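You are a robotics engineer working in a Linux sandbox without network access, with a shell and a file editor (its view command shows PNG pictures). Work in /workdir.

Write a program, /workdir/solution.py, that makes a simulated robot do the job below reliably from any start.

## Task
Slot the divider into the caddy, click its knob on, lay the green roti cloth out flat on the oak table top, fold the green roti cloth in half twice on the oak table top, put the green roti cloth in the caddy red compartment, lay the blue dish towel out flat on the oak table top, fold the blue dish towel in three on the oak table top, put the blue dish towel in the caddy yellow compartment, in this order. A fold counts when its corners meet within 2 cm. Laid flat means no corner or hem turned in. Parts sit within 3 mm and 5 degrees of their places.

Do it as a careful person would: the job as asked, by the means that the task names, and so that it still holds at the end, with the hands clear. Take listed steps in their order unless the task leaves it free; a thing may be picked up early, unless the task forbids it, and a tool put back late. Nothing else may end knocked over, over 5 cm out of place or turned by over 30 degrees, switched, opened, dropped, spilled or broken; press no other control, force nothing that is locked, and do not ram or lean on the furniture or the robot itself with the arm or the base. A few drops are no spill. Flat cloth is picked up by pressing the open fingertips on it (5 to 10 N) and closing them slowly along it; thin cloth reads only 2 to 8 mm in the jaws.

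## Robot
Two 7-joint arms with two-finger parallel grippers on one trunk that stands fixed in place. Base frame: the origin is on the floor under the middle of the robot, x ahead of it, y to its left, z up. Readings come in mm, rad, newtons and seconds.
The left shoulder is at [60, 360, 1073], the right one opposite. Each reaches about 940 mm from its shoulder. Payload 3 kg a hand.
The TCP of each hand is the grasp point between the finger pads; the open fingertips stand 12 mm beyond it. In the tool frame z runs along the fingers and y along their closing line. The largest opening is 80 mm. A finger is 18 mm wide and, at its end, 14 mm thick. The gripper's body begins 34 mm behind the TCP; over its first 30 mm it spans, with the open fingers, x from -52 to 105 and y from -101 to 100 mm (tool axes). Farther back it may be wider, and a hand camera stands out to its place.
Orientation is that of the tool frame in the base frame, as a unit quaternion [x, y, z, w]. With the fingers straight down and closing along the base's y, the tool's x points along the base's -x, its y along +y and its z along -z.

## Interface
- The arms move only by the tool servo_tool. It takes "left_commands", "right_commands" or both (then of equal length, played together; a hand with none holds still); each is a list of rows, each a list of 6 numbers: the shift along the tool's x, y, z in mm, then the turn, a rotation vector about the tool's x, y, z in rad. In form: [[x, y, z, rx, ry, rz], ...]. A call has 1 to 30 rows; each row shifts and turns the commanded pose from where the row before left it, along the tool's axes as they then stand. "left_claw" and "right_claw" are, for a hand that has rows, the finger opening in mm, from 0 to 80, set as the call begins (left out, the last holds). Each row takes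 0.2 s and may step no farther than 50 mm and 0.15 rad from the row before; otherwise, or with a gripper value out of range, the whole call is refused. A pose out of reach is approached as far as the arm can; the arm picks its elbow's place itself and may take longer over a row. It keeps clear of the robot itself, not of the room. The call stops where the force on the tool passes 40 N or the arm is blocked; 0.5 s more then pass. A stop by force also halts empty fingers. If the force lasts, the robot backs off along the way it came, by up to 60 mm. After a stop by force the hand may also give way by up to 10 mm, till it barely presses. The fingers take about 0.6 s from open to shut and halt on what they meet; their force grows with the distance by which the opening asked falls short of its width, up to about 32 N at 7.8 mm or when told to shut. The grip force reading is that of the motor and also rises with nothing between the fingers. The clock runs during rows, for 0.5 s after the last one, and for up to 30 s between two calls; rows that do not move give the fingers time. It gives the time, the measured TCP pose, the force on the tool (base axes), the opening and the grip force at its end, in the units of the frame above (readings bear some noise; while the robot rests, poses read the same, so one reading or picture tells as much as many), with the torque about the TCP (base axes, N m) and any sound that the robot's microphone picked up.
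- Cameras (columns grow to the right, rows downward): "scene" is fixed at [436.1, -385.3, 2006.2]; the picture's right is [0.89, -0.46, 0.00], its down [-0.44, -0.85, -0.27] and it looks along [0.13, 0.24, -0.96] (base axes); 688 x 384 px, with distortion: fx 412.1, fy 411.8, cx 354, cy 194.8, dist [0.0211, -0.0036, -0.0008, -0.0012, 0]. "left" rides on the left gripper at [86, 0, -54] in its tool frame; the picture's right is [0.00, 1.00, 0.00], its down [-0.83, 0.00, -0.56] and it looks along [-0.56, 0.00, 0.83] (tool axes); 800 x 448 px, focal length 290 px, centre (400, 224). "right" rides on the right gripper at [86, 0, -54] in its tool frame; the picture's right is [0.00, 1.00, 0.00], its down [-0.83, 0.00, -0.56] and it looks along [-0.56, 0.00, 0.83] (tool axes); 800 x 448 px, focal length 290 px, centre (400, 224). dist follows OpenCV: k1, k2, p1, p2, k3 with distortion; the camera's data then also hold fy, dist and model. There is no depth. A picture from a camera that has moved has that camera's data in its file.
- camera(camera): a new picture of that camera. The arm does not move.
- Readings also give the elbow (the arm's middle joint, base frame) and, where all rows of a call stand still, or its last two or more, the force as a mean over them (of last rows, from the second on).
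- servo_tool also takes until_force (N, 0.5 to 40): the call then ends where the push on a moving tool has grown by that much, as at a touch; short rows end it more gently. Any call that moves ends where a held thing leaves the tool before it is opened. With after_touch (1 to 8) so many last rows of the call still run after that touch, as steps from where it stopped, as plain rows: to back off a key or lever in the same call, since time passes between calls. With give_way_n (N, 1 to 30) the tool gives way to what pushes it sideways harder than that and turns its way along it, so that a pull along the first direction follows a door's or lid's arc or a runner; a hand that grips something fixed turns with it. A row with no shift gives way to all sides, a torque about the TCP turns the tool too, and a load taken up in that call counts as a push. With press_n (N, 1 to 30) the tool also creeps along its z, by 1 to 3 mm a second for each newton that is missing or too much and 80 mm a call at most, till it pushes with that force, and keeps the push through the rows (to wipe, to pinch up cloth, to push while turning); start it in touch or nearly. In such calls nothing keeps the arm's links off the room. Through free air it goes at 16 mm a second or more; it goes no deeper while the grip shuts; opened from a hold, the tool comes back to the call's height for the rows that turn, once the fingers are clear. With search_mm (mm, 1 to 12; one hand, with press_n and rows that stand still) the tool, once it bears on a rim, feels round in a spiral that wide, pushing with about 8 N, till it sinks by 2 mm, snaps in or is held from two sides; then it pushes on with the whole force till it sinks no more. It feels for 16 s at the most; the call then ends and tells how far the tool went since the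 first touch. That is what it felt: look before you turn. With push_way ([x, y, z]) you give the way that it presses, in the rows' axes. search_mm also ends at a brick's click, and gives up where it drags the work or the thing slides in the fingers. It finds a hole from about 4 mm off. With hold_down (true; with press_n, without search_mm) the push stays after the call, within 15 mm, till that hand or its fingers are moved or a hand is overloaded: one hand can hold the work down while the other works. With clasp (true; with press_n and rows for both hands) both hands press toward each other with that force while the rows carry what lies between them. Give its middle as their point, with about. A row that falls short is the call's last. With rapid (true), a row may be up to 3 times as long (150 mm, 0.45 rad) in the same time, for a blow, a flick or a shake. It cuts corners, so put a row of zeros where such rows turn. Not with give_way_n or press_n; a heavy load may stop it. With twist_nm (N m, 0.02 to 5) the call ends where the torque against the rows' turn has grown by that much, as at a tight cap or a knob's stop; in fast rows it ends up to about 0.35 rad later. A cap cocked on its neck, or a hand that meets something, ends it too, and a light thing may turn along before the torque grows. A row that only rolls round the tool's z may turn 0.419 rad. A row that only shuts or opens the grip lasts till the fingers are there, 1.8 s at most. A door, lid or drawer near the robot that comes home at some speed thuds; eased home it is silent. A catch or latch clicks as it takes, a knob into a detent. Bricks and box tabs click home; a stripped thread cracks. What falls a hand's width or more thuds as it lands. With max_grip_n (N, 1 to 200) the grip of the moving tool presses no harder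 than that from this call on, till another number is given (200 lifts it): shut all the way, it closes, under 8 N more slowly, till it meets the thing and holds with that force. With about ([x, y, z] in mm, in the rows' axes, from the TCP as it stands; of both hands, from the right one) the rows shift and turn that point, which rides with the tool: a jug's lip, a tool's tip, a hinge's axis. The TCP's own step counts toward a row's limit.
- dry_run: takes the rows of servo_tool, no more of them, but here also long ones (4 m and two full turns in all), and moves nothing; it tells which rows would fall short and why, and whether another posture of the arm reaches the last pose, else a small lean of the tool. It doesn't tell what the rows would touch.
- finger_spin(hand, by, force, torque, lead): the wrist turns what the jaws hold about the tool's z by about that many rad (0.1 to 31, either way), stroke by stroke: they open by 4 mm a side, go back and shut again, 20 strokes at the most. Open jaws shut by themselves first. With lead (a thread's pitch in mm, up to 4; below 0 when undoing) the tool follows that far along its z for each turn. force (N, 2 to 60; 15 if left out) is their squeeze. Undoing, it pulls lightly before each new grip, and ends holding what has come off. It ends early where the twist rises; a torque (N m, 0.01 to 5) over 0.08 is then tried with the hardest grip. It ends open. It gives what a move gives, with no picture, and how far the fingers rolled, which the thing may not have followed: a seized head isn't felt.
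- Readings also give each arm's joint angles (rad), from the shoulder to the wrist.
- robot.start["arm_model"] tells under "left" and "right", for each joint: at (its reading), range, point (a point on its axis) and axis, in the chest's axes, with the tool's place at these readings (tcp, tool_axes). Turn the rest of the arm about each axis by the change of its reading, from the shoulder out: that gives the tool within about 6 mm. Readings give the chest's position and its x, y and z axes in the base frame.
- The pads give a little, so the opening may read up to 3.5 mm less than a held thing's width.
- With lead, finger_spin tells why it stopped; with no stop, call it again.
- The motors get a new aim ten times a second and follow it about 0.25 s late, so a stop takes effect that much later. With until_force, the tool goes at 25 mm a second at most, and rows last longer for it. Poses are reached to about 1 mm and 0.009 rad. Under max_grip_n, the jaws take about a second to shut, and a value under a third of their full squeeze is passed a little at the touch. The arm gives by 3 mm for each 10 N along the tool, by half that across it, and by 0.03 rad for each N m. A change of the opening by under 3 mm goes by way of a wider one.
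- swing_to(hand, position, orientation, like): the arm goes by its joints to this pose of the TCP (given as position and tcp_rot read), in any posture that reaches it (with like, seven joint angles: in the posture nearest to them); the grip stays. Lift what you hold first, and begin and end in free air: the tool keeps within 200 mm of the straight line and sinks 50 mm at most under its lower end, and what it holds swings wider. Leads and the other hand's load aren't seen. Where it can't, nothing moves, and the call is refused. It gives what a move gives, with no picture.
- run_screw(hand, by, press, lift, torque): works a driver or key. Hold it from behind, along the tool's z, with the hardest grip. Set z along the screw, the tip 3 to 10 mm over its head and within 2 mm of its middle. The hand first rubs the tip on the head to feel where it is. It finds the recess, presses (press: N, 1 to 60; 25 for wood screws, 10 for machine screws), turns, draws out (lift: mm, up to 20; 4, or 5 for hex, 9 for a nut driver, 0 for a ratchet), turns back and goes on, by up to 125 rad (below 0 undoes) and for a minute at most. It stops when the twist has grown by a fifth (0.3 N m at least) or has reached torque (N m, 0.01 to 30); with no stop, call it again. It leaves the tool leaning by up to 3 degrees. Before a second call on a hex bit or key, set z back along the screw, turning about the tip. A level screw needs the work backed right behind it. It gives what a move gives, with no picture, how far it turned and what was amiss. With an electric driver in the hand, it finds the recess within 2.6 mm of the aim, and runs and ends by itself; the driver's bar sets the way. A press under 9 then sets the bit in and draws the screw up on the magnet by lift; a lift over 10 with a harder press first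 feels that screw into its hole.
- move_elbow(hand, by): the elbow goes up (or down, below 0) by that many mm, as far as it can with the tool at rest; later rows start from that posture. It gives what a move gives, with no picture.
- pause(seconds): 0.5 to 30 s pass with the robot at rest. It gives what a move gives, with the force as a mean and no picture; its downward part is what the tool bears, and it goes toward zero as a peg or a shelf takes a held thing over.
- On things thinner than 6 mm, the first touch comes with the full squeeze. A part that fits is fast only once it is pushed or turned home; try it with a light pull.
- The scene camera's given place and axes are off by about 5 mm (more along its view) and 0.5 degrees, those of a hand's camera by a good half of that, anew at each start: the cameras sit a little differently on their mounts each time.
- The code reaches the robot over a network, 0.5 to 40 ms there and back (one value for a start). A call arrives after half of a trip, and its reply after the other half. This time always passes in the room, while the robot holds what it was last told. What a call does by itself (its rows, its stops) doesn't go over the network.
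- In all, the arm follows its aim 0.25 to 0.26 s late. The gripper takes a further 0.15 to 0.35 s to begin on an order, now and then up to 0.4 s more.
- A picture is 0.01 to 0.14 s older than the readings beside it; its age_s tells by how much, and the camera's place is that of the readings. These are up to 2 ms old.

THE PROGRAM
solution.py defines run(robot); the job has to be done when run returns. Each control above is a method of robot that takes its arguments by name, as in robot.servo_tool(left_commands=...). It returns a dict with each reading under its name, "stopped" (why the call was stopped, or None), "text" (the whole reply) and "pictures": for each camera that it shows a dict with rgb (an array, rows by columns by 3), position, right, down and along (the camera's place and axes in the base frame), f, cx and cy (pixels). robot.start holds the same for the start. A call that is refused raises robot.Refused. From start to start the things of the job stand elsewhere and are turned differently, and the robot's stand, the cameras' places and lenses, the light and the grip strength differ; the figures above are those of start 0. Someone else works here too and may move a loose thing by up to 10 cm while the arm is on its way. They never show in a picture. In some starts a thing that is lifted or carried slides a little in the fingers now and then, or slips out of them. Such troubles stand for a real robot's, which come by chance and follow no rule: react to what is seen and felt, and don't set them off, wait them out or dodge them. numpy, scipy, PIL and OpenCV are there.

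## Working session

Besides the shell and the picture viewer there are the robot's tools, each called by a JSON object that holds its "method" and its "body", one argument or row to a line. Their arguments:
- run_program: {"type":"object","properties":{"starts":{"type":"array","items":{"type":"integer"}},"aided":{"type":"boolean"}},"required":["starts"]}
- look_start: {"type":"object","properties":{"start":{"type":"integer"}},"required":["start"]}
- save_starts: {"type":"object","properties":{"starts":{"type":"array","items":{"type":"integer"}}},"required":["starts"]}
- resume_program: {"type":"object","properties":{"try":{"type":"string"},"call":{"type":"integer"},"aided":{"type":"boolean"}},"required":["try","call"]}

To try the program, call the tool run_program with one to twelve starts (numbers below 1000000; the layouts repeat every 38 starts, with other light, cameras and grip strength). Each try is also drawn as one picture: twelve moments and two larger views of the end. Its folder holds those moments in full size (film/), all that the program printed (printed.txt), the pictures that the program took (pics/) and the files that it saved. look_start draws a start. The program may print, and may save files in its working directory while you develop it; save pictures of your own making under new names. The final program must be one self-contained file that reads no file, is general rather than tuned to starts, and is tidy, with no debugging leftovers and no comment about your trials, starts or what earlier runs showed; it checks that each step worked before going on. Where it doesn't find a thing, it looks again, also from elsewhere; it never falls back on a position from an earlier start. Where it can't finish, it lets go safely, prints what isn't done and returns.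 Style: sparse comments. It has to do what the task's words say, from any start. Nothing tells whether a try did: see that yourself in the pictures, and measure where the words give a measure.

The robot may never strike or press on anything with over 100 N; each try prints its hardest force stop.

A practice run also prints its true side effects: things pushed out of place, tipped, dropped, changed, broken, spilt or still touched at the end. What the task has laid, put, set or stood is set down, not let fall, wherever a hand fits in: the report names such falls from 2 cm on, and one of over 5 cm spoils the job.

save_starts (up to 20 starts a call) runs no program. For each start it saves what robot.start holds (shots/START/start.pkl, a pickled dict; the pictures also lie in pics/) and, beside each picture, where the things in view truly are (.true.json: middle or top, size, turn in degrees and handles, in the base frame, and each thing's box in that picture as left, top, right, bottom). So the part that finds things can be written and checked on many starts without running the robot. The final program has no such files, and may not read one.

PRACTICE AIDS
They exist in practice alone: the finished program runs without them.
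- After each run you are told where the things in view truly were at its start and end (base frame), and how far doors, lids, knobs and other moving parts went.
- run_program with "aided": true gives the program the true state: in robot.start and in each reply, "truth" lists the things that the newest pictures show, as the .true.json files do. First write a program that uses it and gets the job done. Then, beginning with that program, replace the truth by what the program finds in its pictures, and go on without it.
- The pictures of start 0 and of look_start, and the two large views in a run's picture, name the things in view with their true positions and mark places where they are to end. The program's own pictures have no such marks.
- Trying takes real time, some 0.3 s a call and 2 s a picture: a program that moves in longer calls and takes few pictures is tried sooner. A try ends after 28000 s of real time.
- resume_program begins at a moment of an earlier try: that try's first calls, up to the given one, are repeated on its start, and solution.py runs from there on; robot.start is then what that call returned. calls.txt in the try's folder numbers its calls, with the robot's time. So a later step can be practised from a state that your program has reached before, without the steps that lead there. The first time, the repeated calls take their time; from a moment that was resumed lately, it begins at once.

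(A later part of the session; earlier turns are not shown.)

View /workdir/view/a.png

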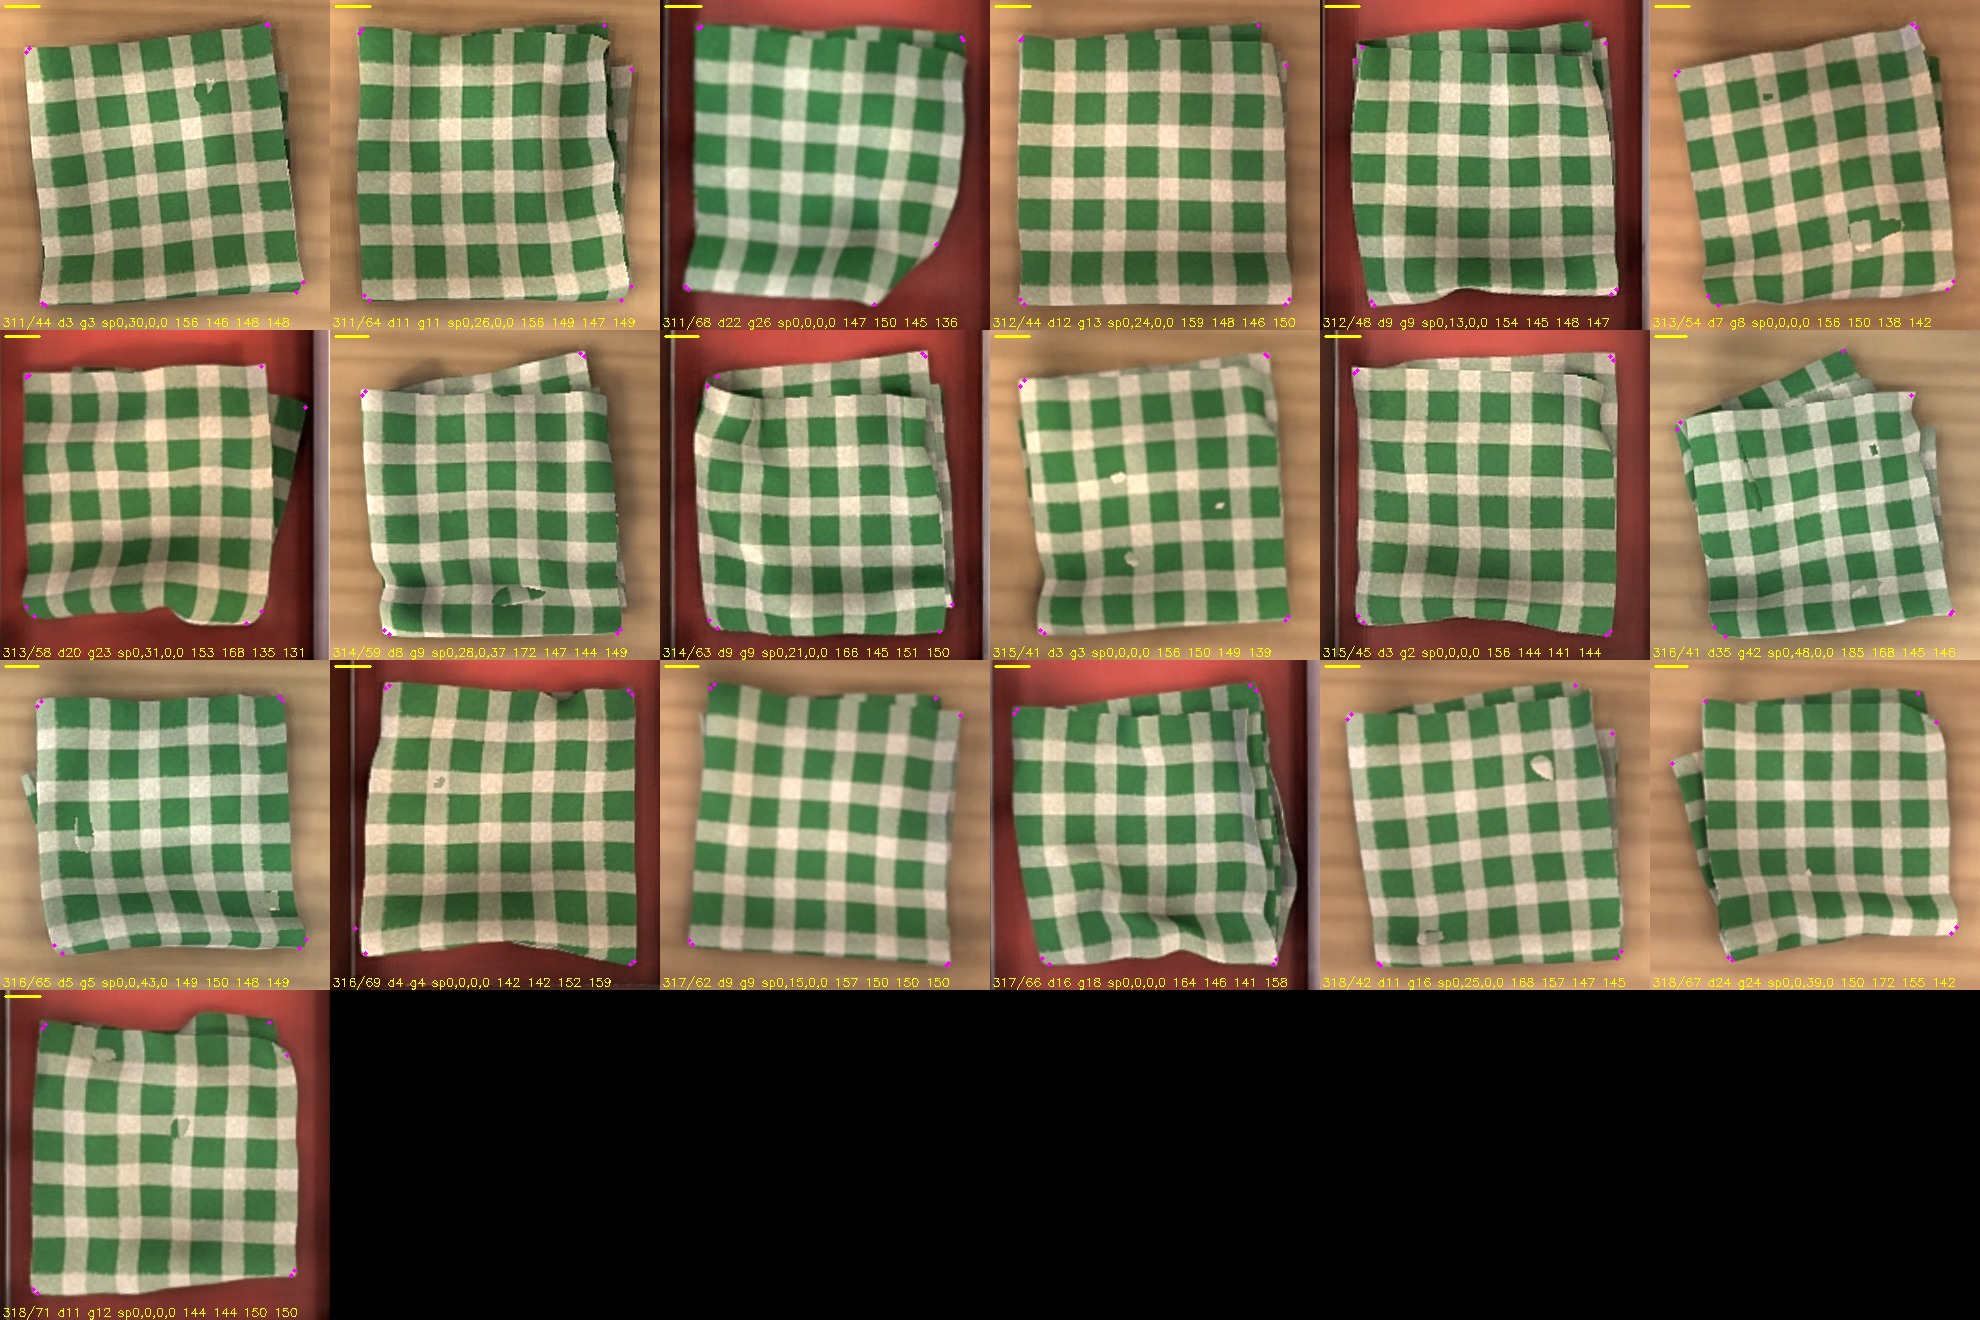

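```bash
cd /workdir; python dev/t_pk.py blue 045_; cp view/a.png view/b.png; cat dev/t_h2.py; python dev/t_h2.py 045_; cat dev/gv.py
```

```text
import sys,glob,cv2,numpy as np,re
# open edge of the half folds, straightened, 3 px/mm
ims=[]
for r in sys.argv[1:]:
  for d in sorted(glob.glob(f'/workdir/runs/{r}*')):
    for f in sorted(glob.glob(d+'/s[0-9]*_fold.png')):
        im=cv2.imread(f)
        m=((im[...,0]==0)&(im[...,1]==255)&(im[...,2]==255))|((im[...,0]==0)&(im[...,1]==0)&(im[...,2]==255))
        ys,xs=np.nonzero(m)
        if not len(xs): continue
        c,sz,an=cv2.minAreaRect(np.c_[xs,ys].astype(np.float32))
        z=cv2.getRectSubPix(im,(60,60),c).reshape(-1,3).astype(int)
        if max(sz)<270 or ((z[:,1]>z[:,0]+15)&(z[:,1]>z[:,2]+15)).mean()<0.1: continue
        if sz[0]>sz[1]: an-=90
        an=(an+90)%180-90
        M=cv2.getRotationMatrix2D(c,an,2.6); M[:,2]+=np.array([70,420])-np.array(c)-[sz and 0,0]; M[0,2]-=min(sz)/2*2.6-20
        im=cv2.warpAffine(im,M,(130,840),flags=cv2.INTER_CUBIC)
        cv2.putText(im,d.split('start')[1],(3,835),0,0.5,(0,255,255),1); ims.append(im)
while len(ims)%15: ims.append(ims[0]*0)
cv2.imwrite('/workdir/view/a.png',np.vstack([np.hstack(ims[i:i+15]) for i in range(0,len(ims),15)]))
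import sys,glob,cv2,numpy as np
# gv.py out pattern runs... : one row per run of the debug pictures whose names match
import re
S=int(sys.argv[2]); rows=[]
for r in sys.argv[4:]:
  for d in sorted(glob.glob(f'/workdir/runs/{r}*')):
    ims=[]; ws=[]
    for f in sorted(glob.glob(d+'/[cswpqj][0-9]*.png'),key=lambda f:f.split('/')[-1][1:4]):
        n=f.split('/')[-1]
        if not re.search(sys.argv[3],n): continue
        im=cv2.imread(f)
        if n[0]=='w':
            ws.append(im)
            if len(ws)<2: continue
            im=np.vstack(ws); ws=[]
        elif n[0]=='s':
            m=((im[...,0]==0)&(im[...,1]==255)&(im[...,2]==255))|((im[...,0]==0)&(im[...,1]==0)&(im[...,2]==255))
            ys,xs=np.nonzero(m)
            if len(xs): c=((xs.min()+xs.max())/2,(ys.min()+ys.max())/2); k=int(max(np.ptp(xs),np.ptp(ys),130)+50); im=cv2.getRectSubPix(cv2.copyMakeBorder(im,200,200,200,200,0),(k,k),(c[0]+200,c[1]+200))
        elif n[0]=='q': im=im[:,100:700]
        elif n[0]=='j': pass
        elif n[0]=='p': im=im[0:448,176:624]
        else: im=im[10:230,290:510]
        sc=S/im.shape[0]; im=cv2.resize(im,(int(im.shape[1]*sc),S),interpolation=cv2.INTER_AREA if sc<1 else cv2.INTER_CUBIC)
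        cv2.putText(im,d.split('start')[1]+' '+n[1:-4],(3,S-5),0,0.42,(0,255,255),1); ims.append(im)
    row=[]
    for im in ims:
        if sum(i.shape[1] for i in row)+im.shape[1]>2000: rows.append(np.hstack(row)); row=[]
        row.append(im)
    if row: rows.append(np.hstack(row))
if len(sys.argv[1].split(':'))>1:
    out=[]; 
    for r in rows:
        if out and out[-1].shape[1]+r.shape[1]+6<=2000: out[-1]=np.hstack([out[-1],r[:,:6]*0,r])
        else: out.append(r)
    rows=out
W=max(r.shape[1] for r in rows)
cv2.imwrite('/workdir/view/'+sys.argv[1].split(':')[0]+'.png',np.vstack([cv2.copyMakeBorder(r,0,2,0,W-r.shape[1],0) for r in rows]))
```

View /workdir/view/b.png

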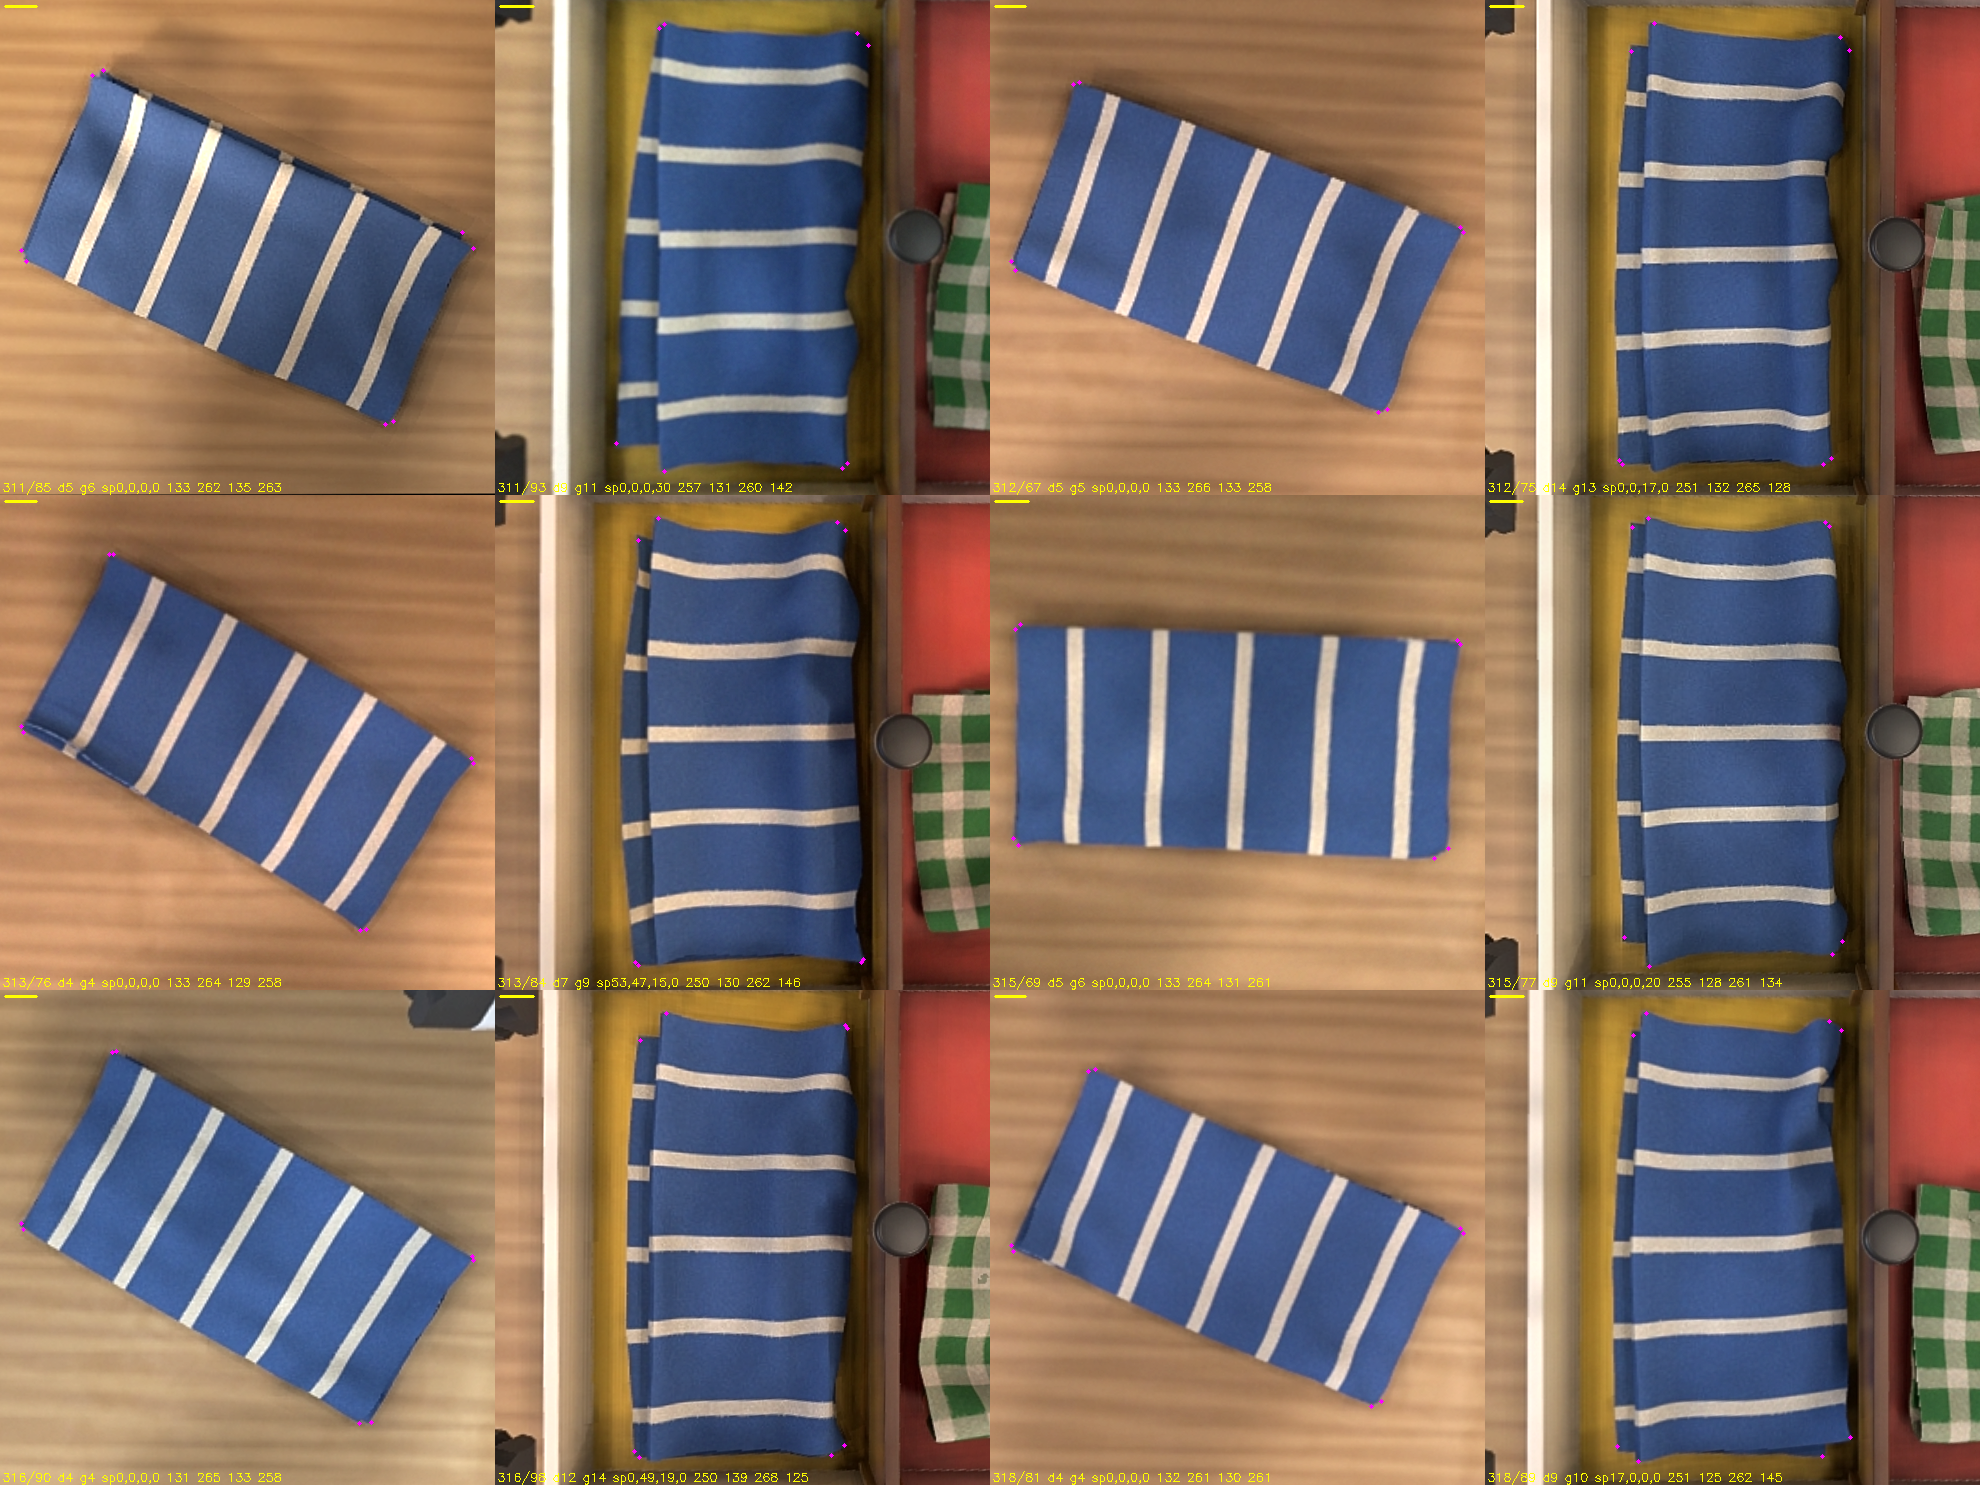

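View /workdir/view/a.png

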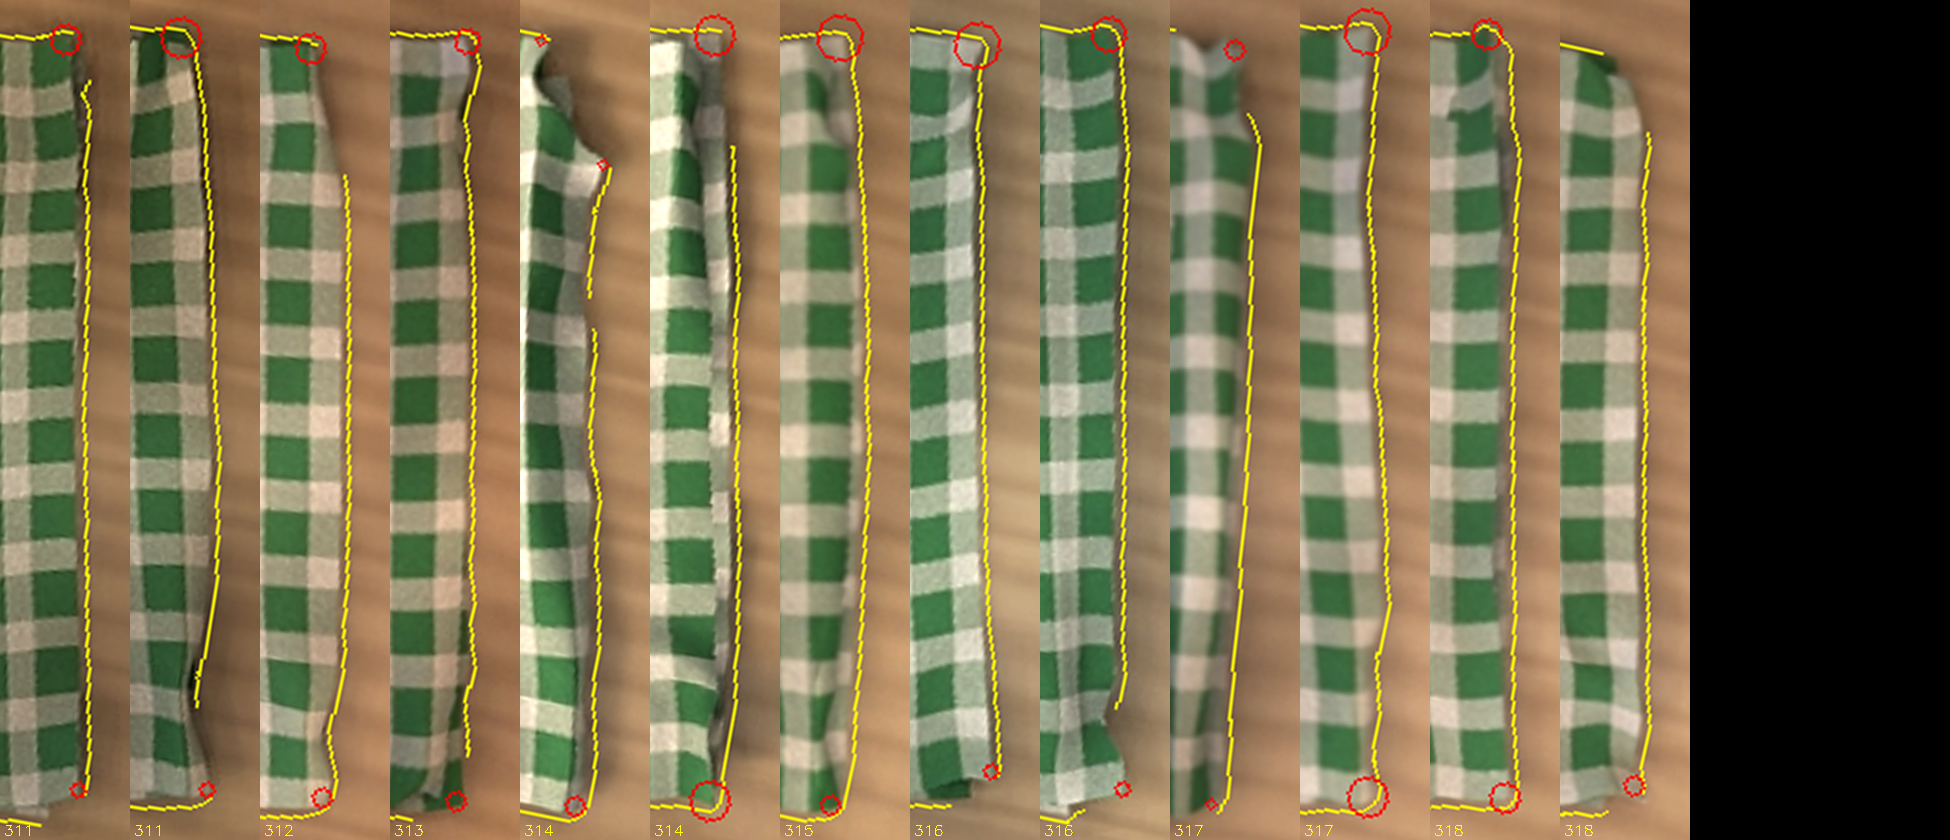

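```bash
cd /workdir; ls runs/045_start314 | tr '\n' ' ' | cut -c1-2500; python dev/gv.py a 330 'seed|shut|hang|quarter' 045_start311 045_start314 045_start317 045_start312
```

```text
c038_quarter.png calls.txt film film.png j010_jaws_l.png j011_jaws_r.png j024_jaws_l.png j025_jaws_r.png j031_jaws_l.png j032_jaws_r.png j039_jaws_r.png j046_jaws_l.png j047_jaws_r.png k001_right.pkl k002_left.pkl k003_left.pkl k004_right.pkl k005_left.pkl k006_right.pkl k007_right.pkl k008_right.pkl k009_left.pkl k010_left.pkl k011_left.pkl k012_right.pkl k013_right.pkl k014_right.pkl k015_left.pkl k016_right.pkl k017_left.pkl k018_right.pkl k019_left.pkl k020_left.pkl k021_left.pkl k022_left.pkl k023_left.pkl k024_left.pkl k025_left.pkl k026_left.pkl k027_left.pkl k028_left.pkl k029_left.pkl k030_left.pkl k031_left.pkl k032_left.pkl k033_right.pkl k034_left.pkl k035_right.pkl k036_left.pkl k037_left.pkl k038_left.pkl k039_left.pkl k040_left.pkl k041_left.pkl k042_left.pkl k043_right.pkl k044_right.pkl k045_left.pkl k046_left.pkl k047_right.pkl k048_left.pkl k049_right.pkl k050_left.pkl k051_left.pkl k052_right.pkl k053_left.pkl k054_right.pkl k055_left.pkl k056_right.pkl k057_left.pkl k058_right.pkl k059_left.pkl k060_left.pkl k061_right.pkl k062_right.pkl k063_right.pkl k064_left.pkl k065_left.pkl k066_left.pkl k067_left.pkl k068_left.pkl k069_left.pkl k070_left.pkl k071_left.pkl k072_left.pkl k073_left.pkl k074_right.pkl k075_left.pkl k076_left.pkl k077_left.pkl k078_left.pkl k079_left.pkl k080_left.pkl log.txt p020_brush_r.png p021_brush_r.png p035_hang_l.png p036_hang_r.png pics printed.txt s001_one.png s002_one.png s003_skew.png s004_skew.png s005_skew.png s006_next.png s007_hem.png s008_hem.png s009_flat.png s012_freel.png s013_freer.png s014_fold.png s015_one.png s016_next.png s017_hem.png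 s018_hem.png s019_hem.png s022_brush.png s023_flat.png s026_freel.png s027_freer.png s028_fold.png s037_fold.png s040_fold.png s041_one.png s042_next.png s043_hem.png s044_hem.png s045_flat.png s048_fold.png s049_hem.png s050_next.png s051_hem.png solution.py w029_seed_l.png w030_seed_r.png w033_shut_l.png w034_shut_r.png 
```

View /workdir/view/a.png

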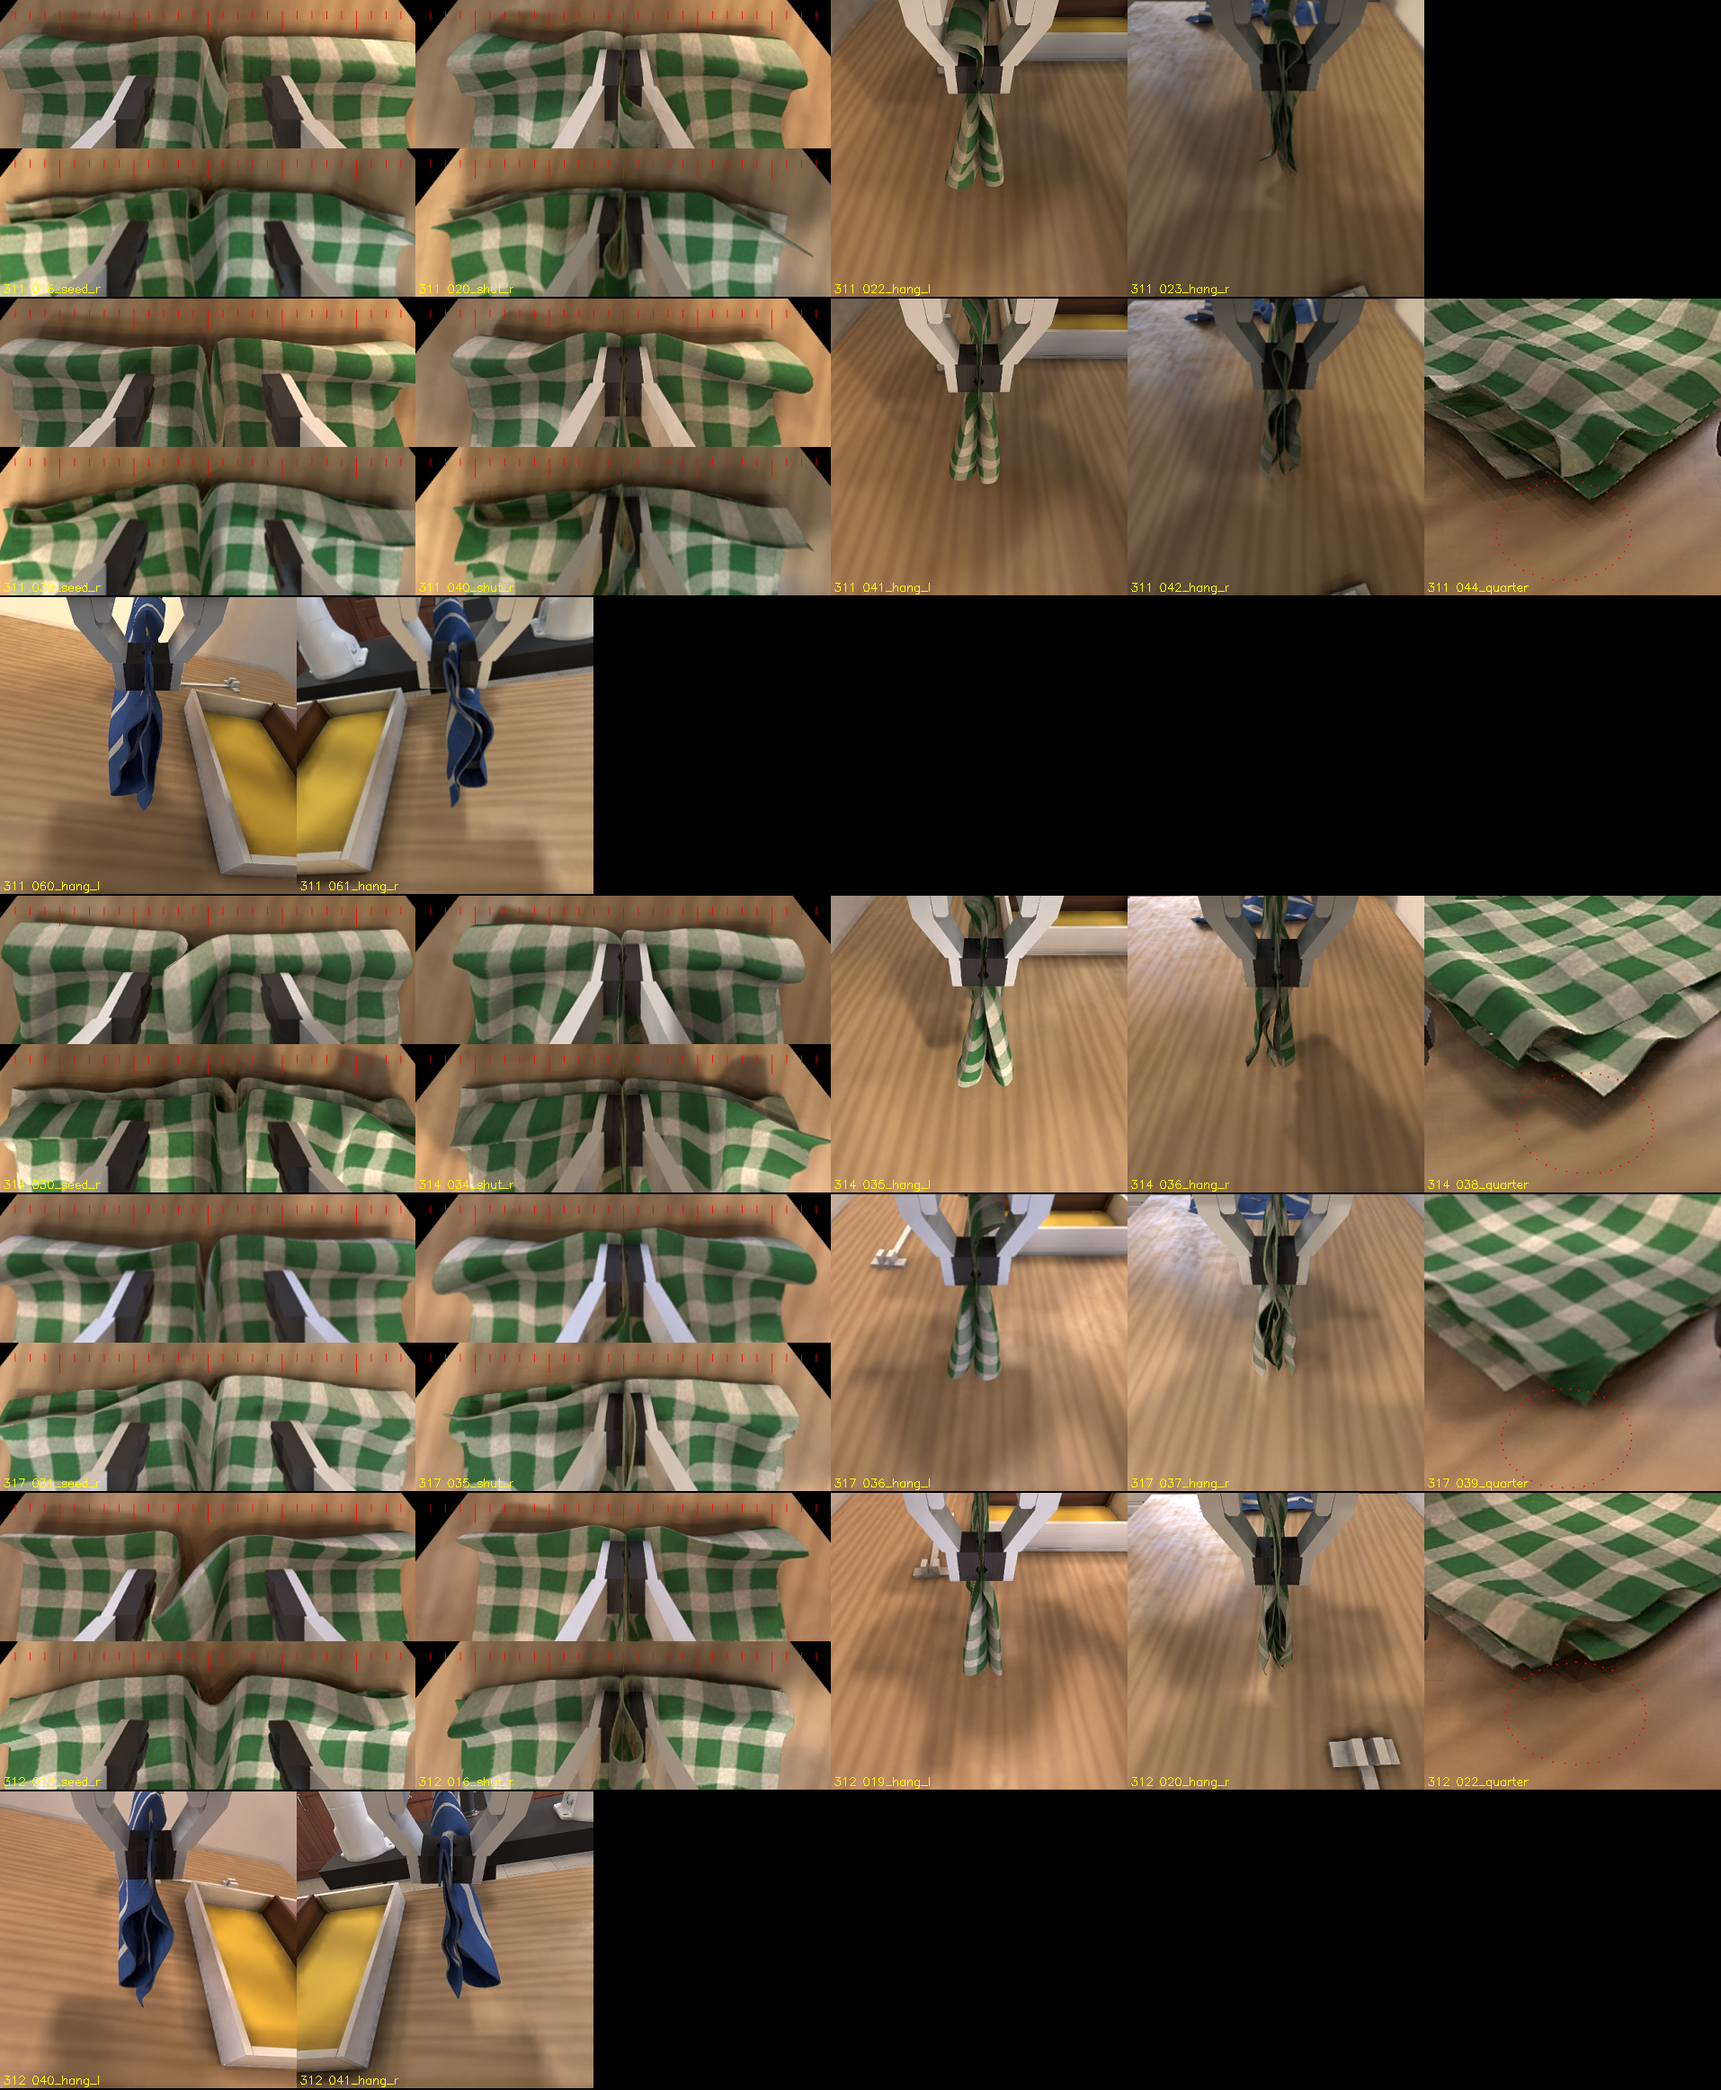

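```bash
cd /workdir; cat > dev/t_hang.py <<'E'
import sys,glob,cv2,numpy as np
ims=[]
for r in sys.argv[1:]:
  for d in sorted(glob.glob(f'/workdir/runs/{r}*')):
    for f in sorted(glob.glob(d+'/p*_hang_r.png')):
        im=cv2.imread(f); z=im[150:230,385:415].reshape(-1,3).astype(int)
        if np.mean(z[:,0]>z[:,1]+10)>0.25: continue
        im=im[20:300,350:450]; im=np.clip(255*(im/255.)**0.65,0,255).astype(np.uint8)
        im=cv2.resize(im,None,fx=3.3,fy=3.3,interpolation=cv2.INTER_CUBIC)
        cv2.putText(im,d.split('start')[1]+' '+f.split('/')[-1][1:4],(3,915),0,0.6,(0,255,255),1); ims.append(im)
while len(ims)%6: ims.append(ims[0]*0)
cv2.imwrite('/workdir/view/a.png',np.vstack([np.hstack(ims[i:i+6]) for i in range(0,len(ims),6)]))
E
python dev/t_hang.py 045_
```

```text
(no output)
```

View /workdir/view/a.png

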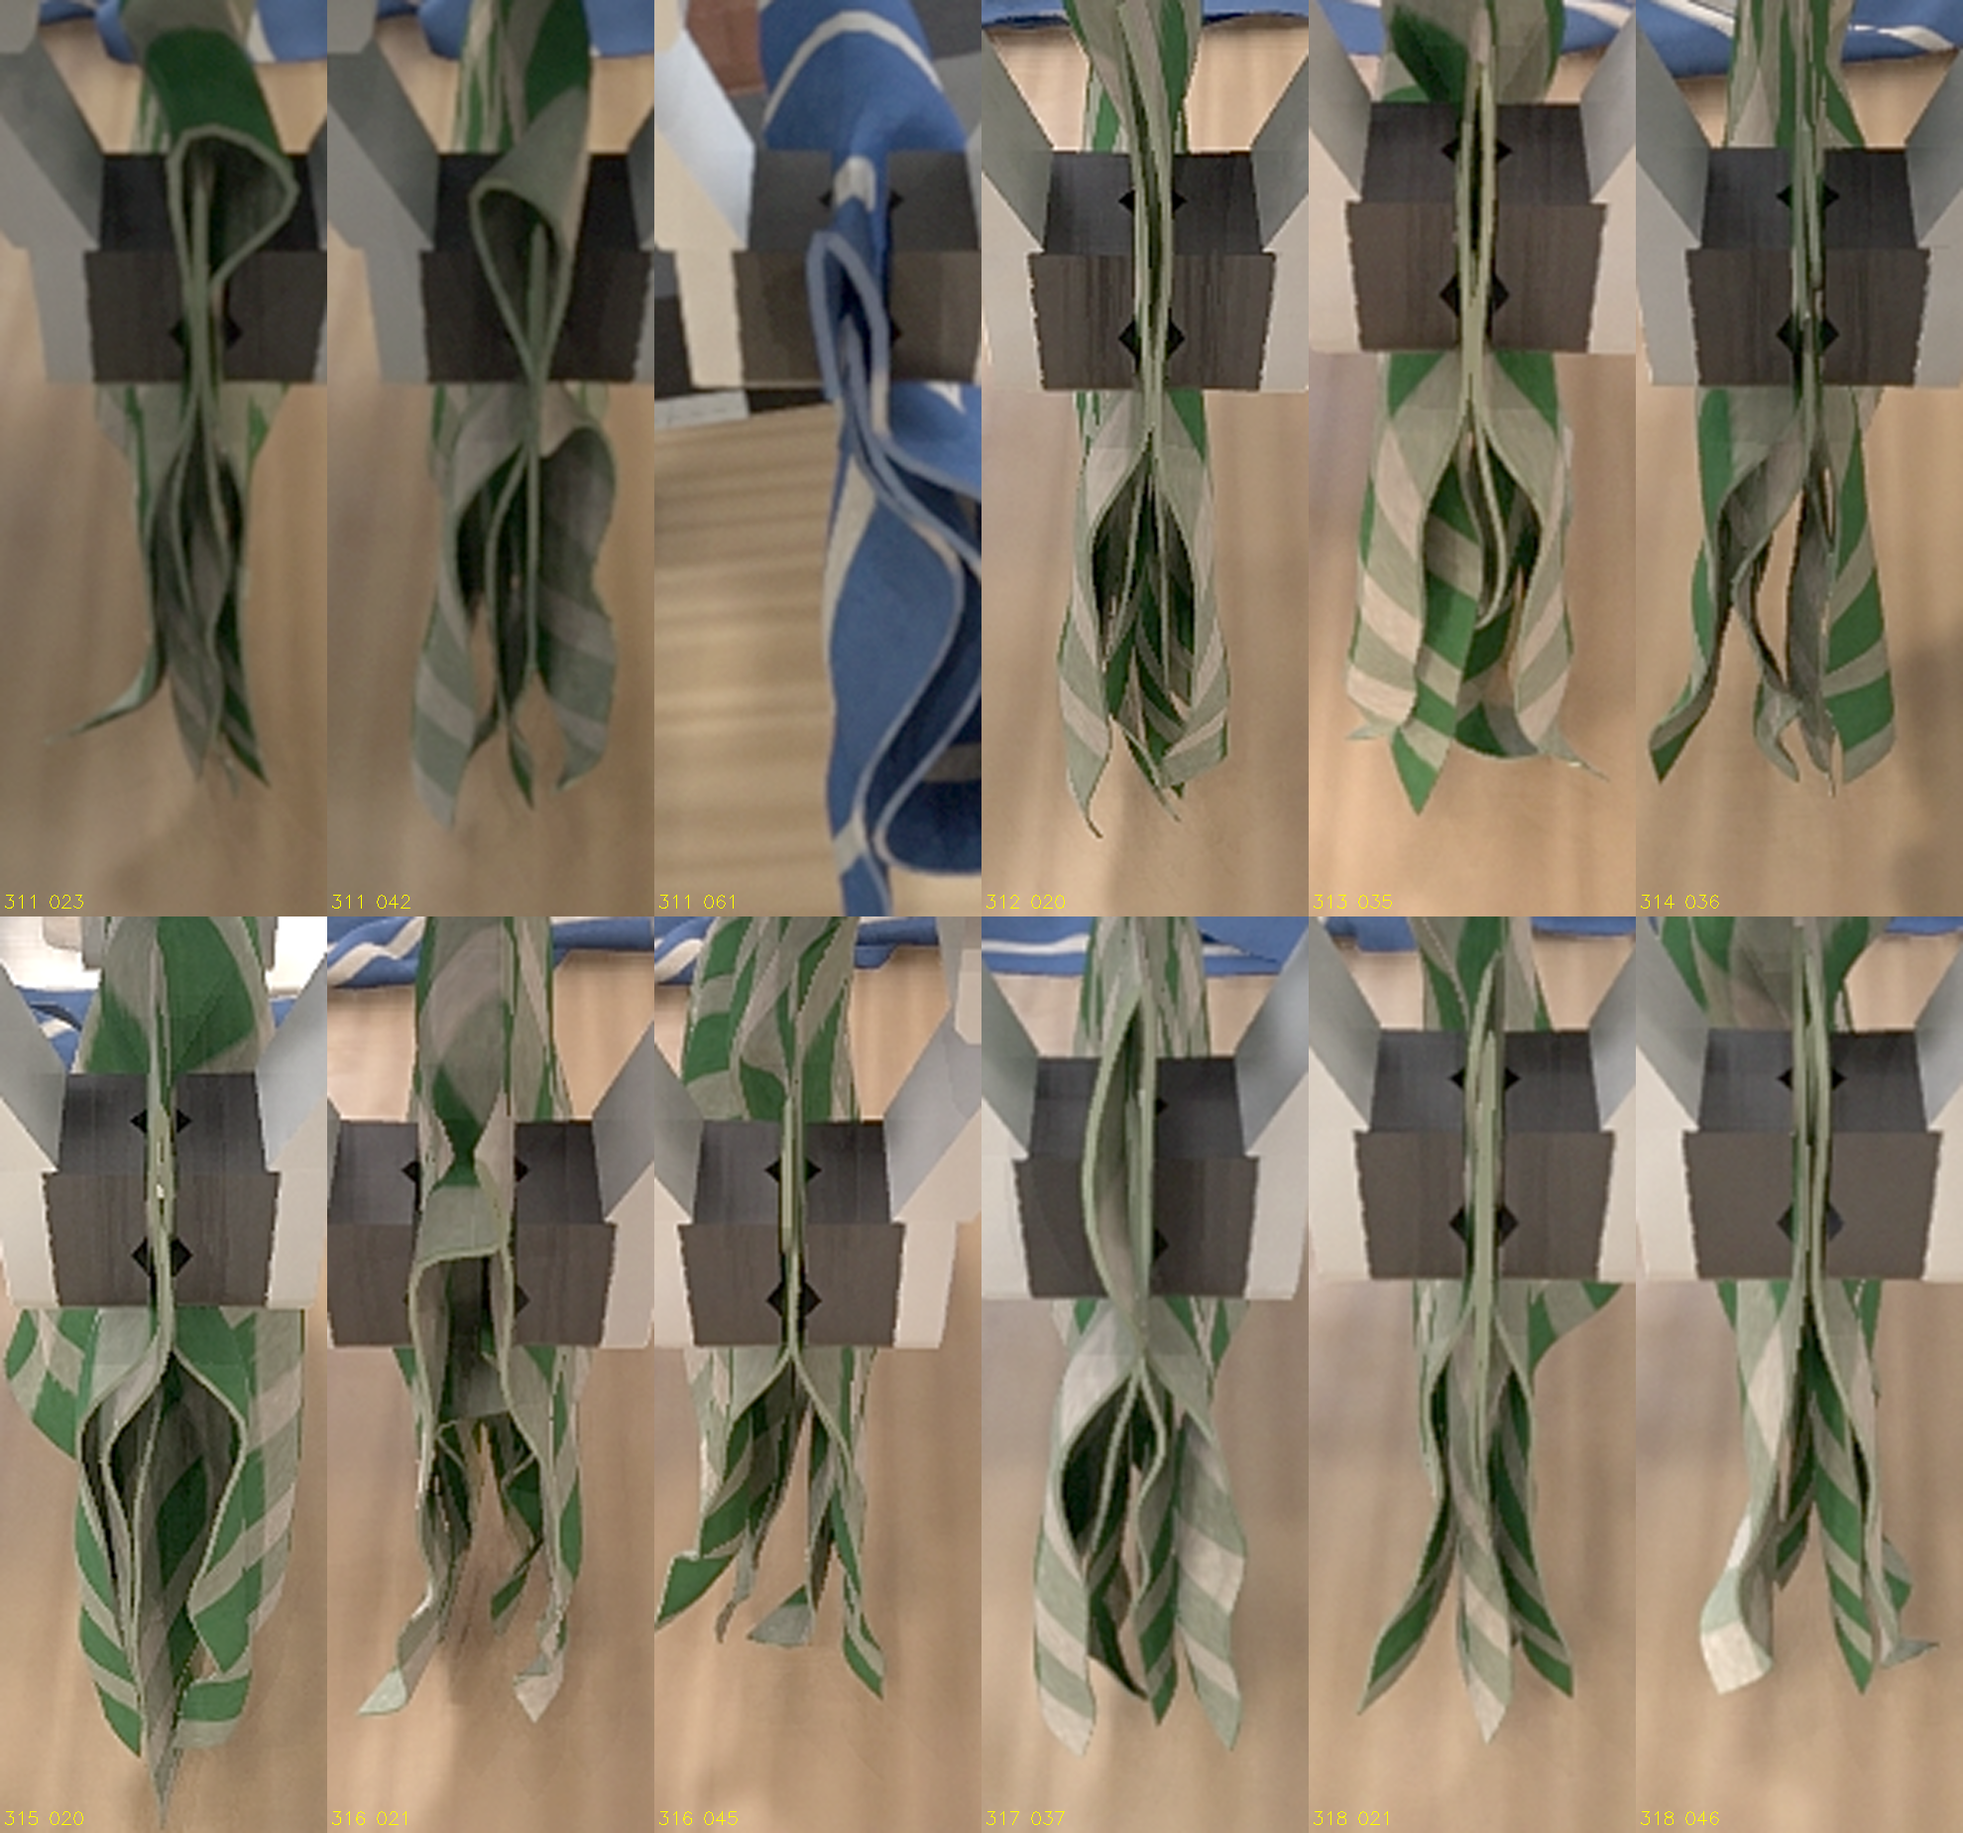

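```bash
cd /workdir; python - <<'E'
import glob,cv2,numpy as np
ims=[]
for f in sorted(glob.glob('runs/045_*/c*_quarter.png')):
    im=cv2.imread(f)[0:260,230:570]; im=np.clip(255*(im/255.)**0.7,0,255).astype(np.uint8)
    im=cv2.resize(im,None,fx=1.9,fy=1.9,interpolation=cv2.INTER_CUBIC)
    cv2.putText(im,f[14:22],(3,480),0,0.6,(0,255,255),1); ims.append(im)
while len(ims)%3: ims.append(ims[0]*0)
cv2.imwrite('view/a.png',np.vstack([np.hstack(ims[i:i+3]) for i in range(0,len(ims),3)]))
E
grep -n "lift\|widths\|rock" runs/045_start314/log.txt | sed -n 30,90p | cut -c1-150
```

```text
167:rock [8.1, -0.0] [7.1, -0.0]
169:widths 39 [2.2, 3.9]
176:rock [5.7, -0.0] [6.5, 0.0]
178:widths 40 [1.9, 2.2]
185:rock [7.1, -0.0] [6.7, 0.0]
187:widths 40 [1.9, 2.0]
194:rock [5.8, -0.0] [6.1, 0.0]
196:widths 39 [1.8, 2.1]
203:rock [5.8, -0.0]
208:lift [730.1, 139.1] 87.6 239.0 0 0 -0.5
209:rock [5.4, 0.0] [6.4, -0.0]
211:widths 40 [2.3, 1.7]
218:lift [584.0, 134.3] 102.3 116.0 0 0 0
220:rock [7.5, 69.6]
221:rock [7.1, -34.6]
222:rock [7.6, 17.8]
223:rock [7.0, 49.8]
224:rock [7.9, 38.5]
225:rock [8.5, -7.7]
229:rock [7.5, 39.6] [6.5, -8.1]
230:rock [8.0, 48.8] [8.1, -0.7]
231:rock [8.8, -52.4] [7.7, -6.8]
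232:rock [7.5, 0.7] [7.8, 7.5]
234:widths 65 [2.8, 3.3]
249:rock [6.9, 105.2]
250:rock [7.8, 98.4]
251:rock [7.4, -10.2]
253:widths 59 [3.1]
259:rock [6.6, 0.0]
261:widths 41 [3.8]
266:rock [7.1, 0.0] [6.9, -0.0]
268:widths 40 [2.3, 1.7]
275:rock [5.8, -0.0] [6.8, 0.0]
277:widths 40 [2.6, 3.0]
286:rock [5.5, -0.0] [6.4, 0.0]
288:widths 40 [2.8, 6.7]
297:lift [537.8, 219.8] 66.0 221.6 0 0 0
298:rock [6.6, 25.0] [6.6, 41.8]
299:rock [7.7, 31.5] [7.7, 3.2]
300:rock [8.2, 29.2] [7.8, 8.7]
302:widths 50 [7.9, 2.6]
314:rock [6.5, -0.0] [5.8, 0.0]
316:widths 40 [2.7, 2.3]
323:rock [5.2, 0.0] [5.5, -0.0]
325:widths 39 [2.6, 4.8]
334:rock [4.1, -0.0] [5.1, -0.0]
336:rock [7.4, -0.0] [5.4, -0.0]
338:widths 40 [6.4, 2.9]
```

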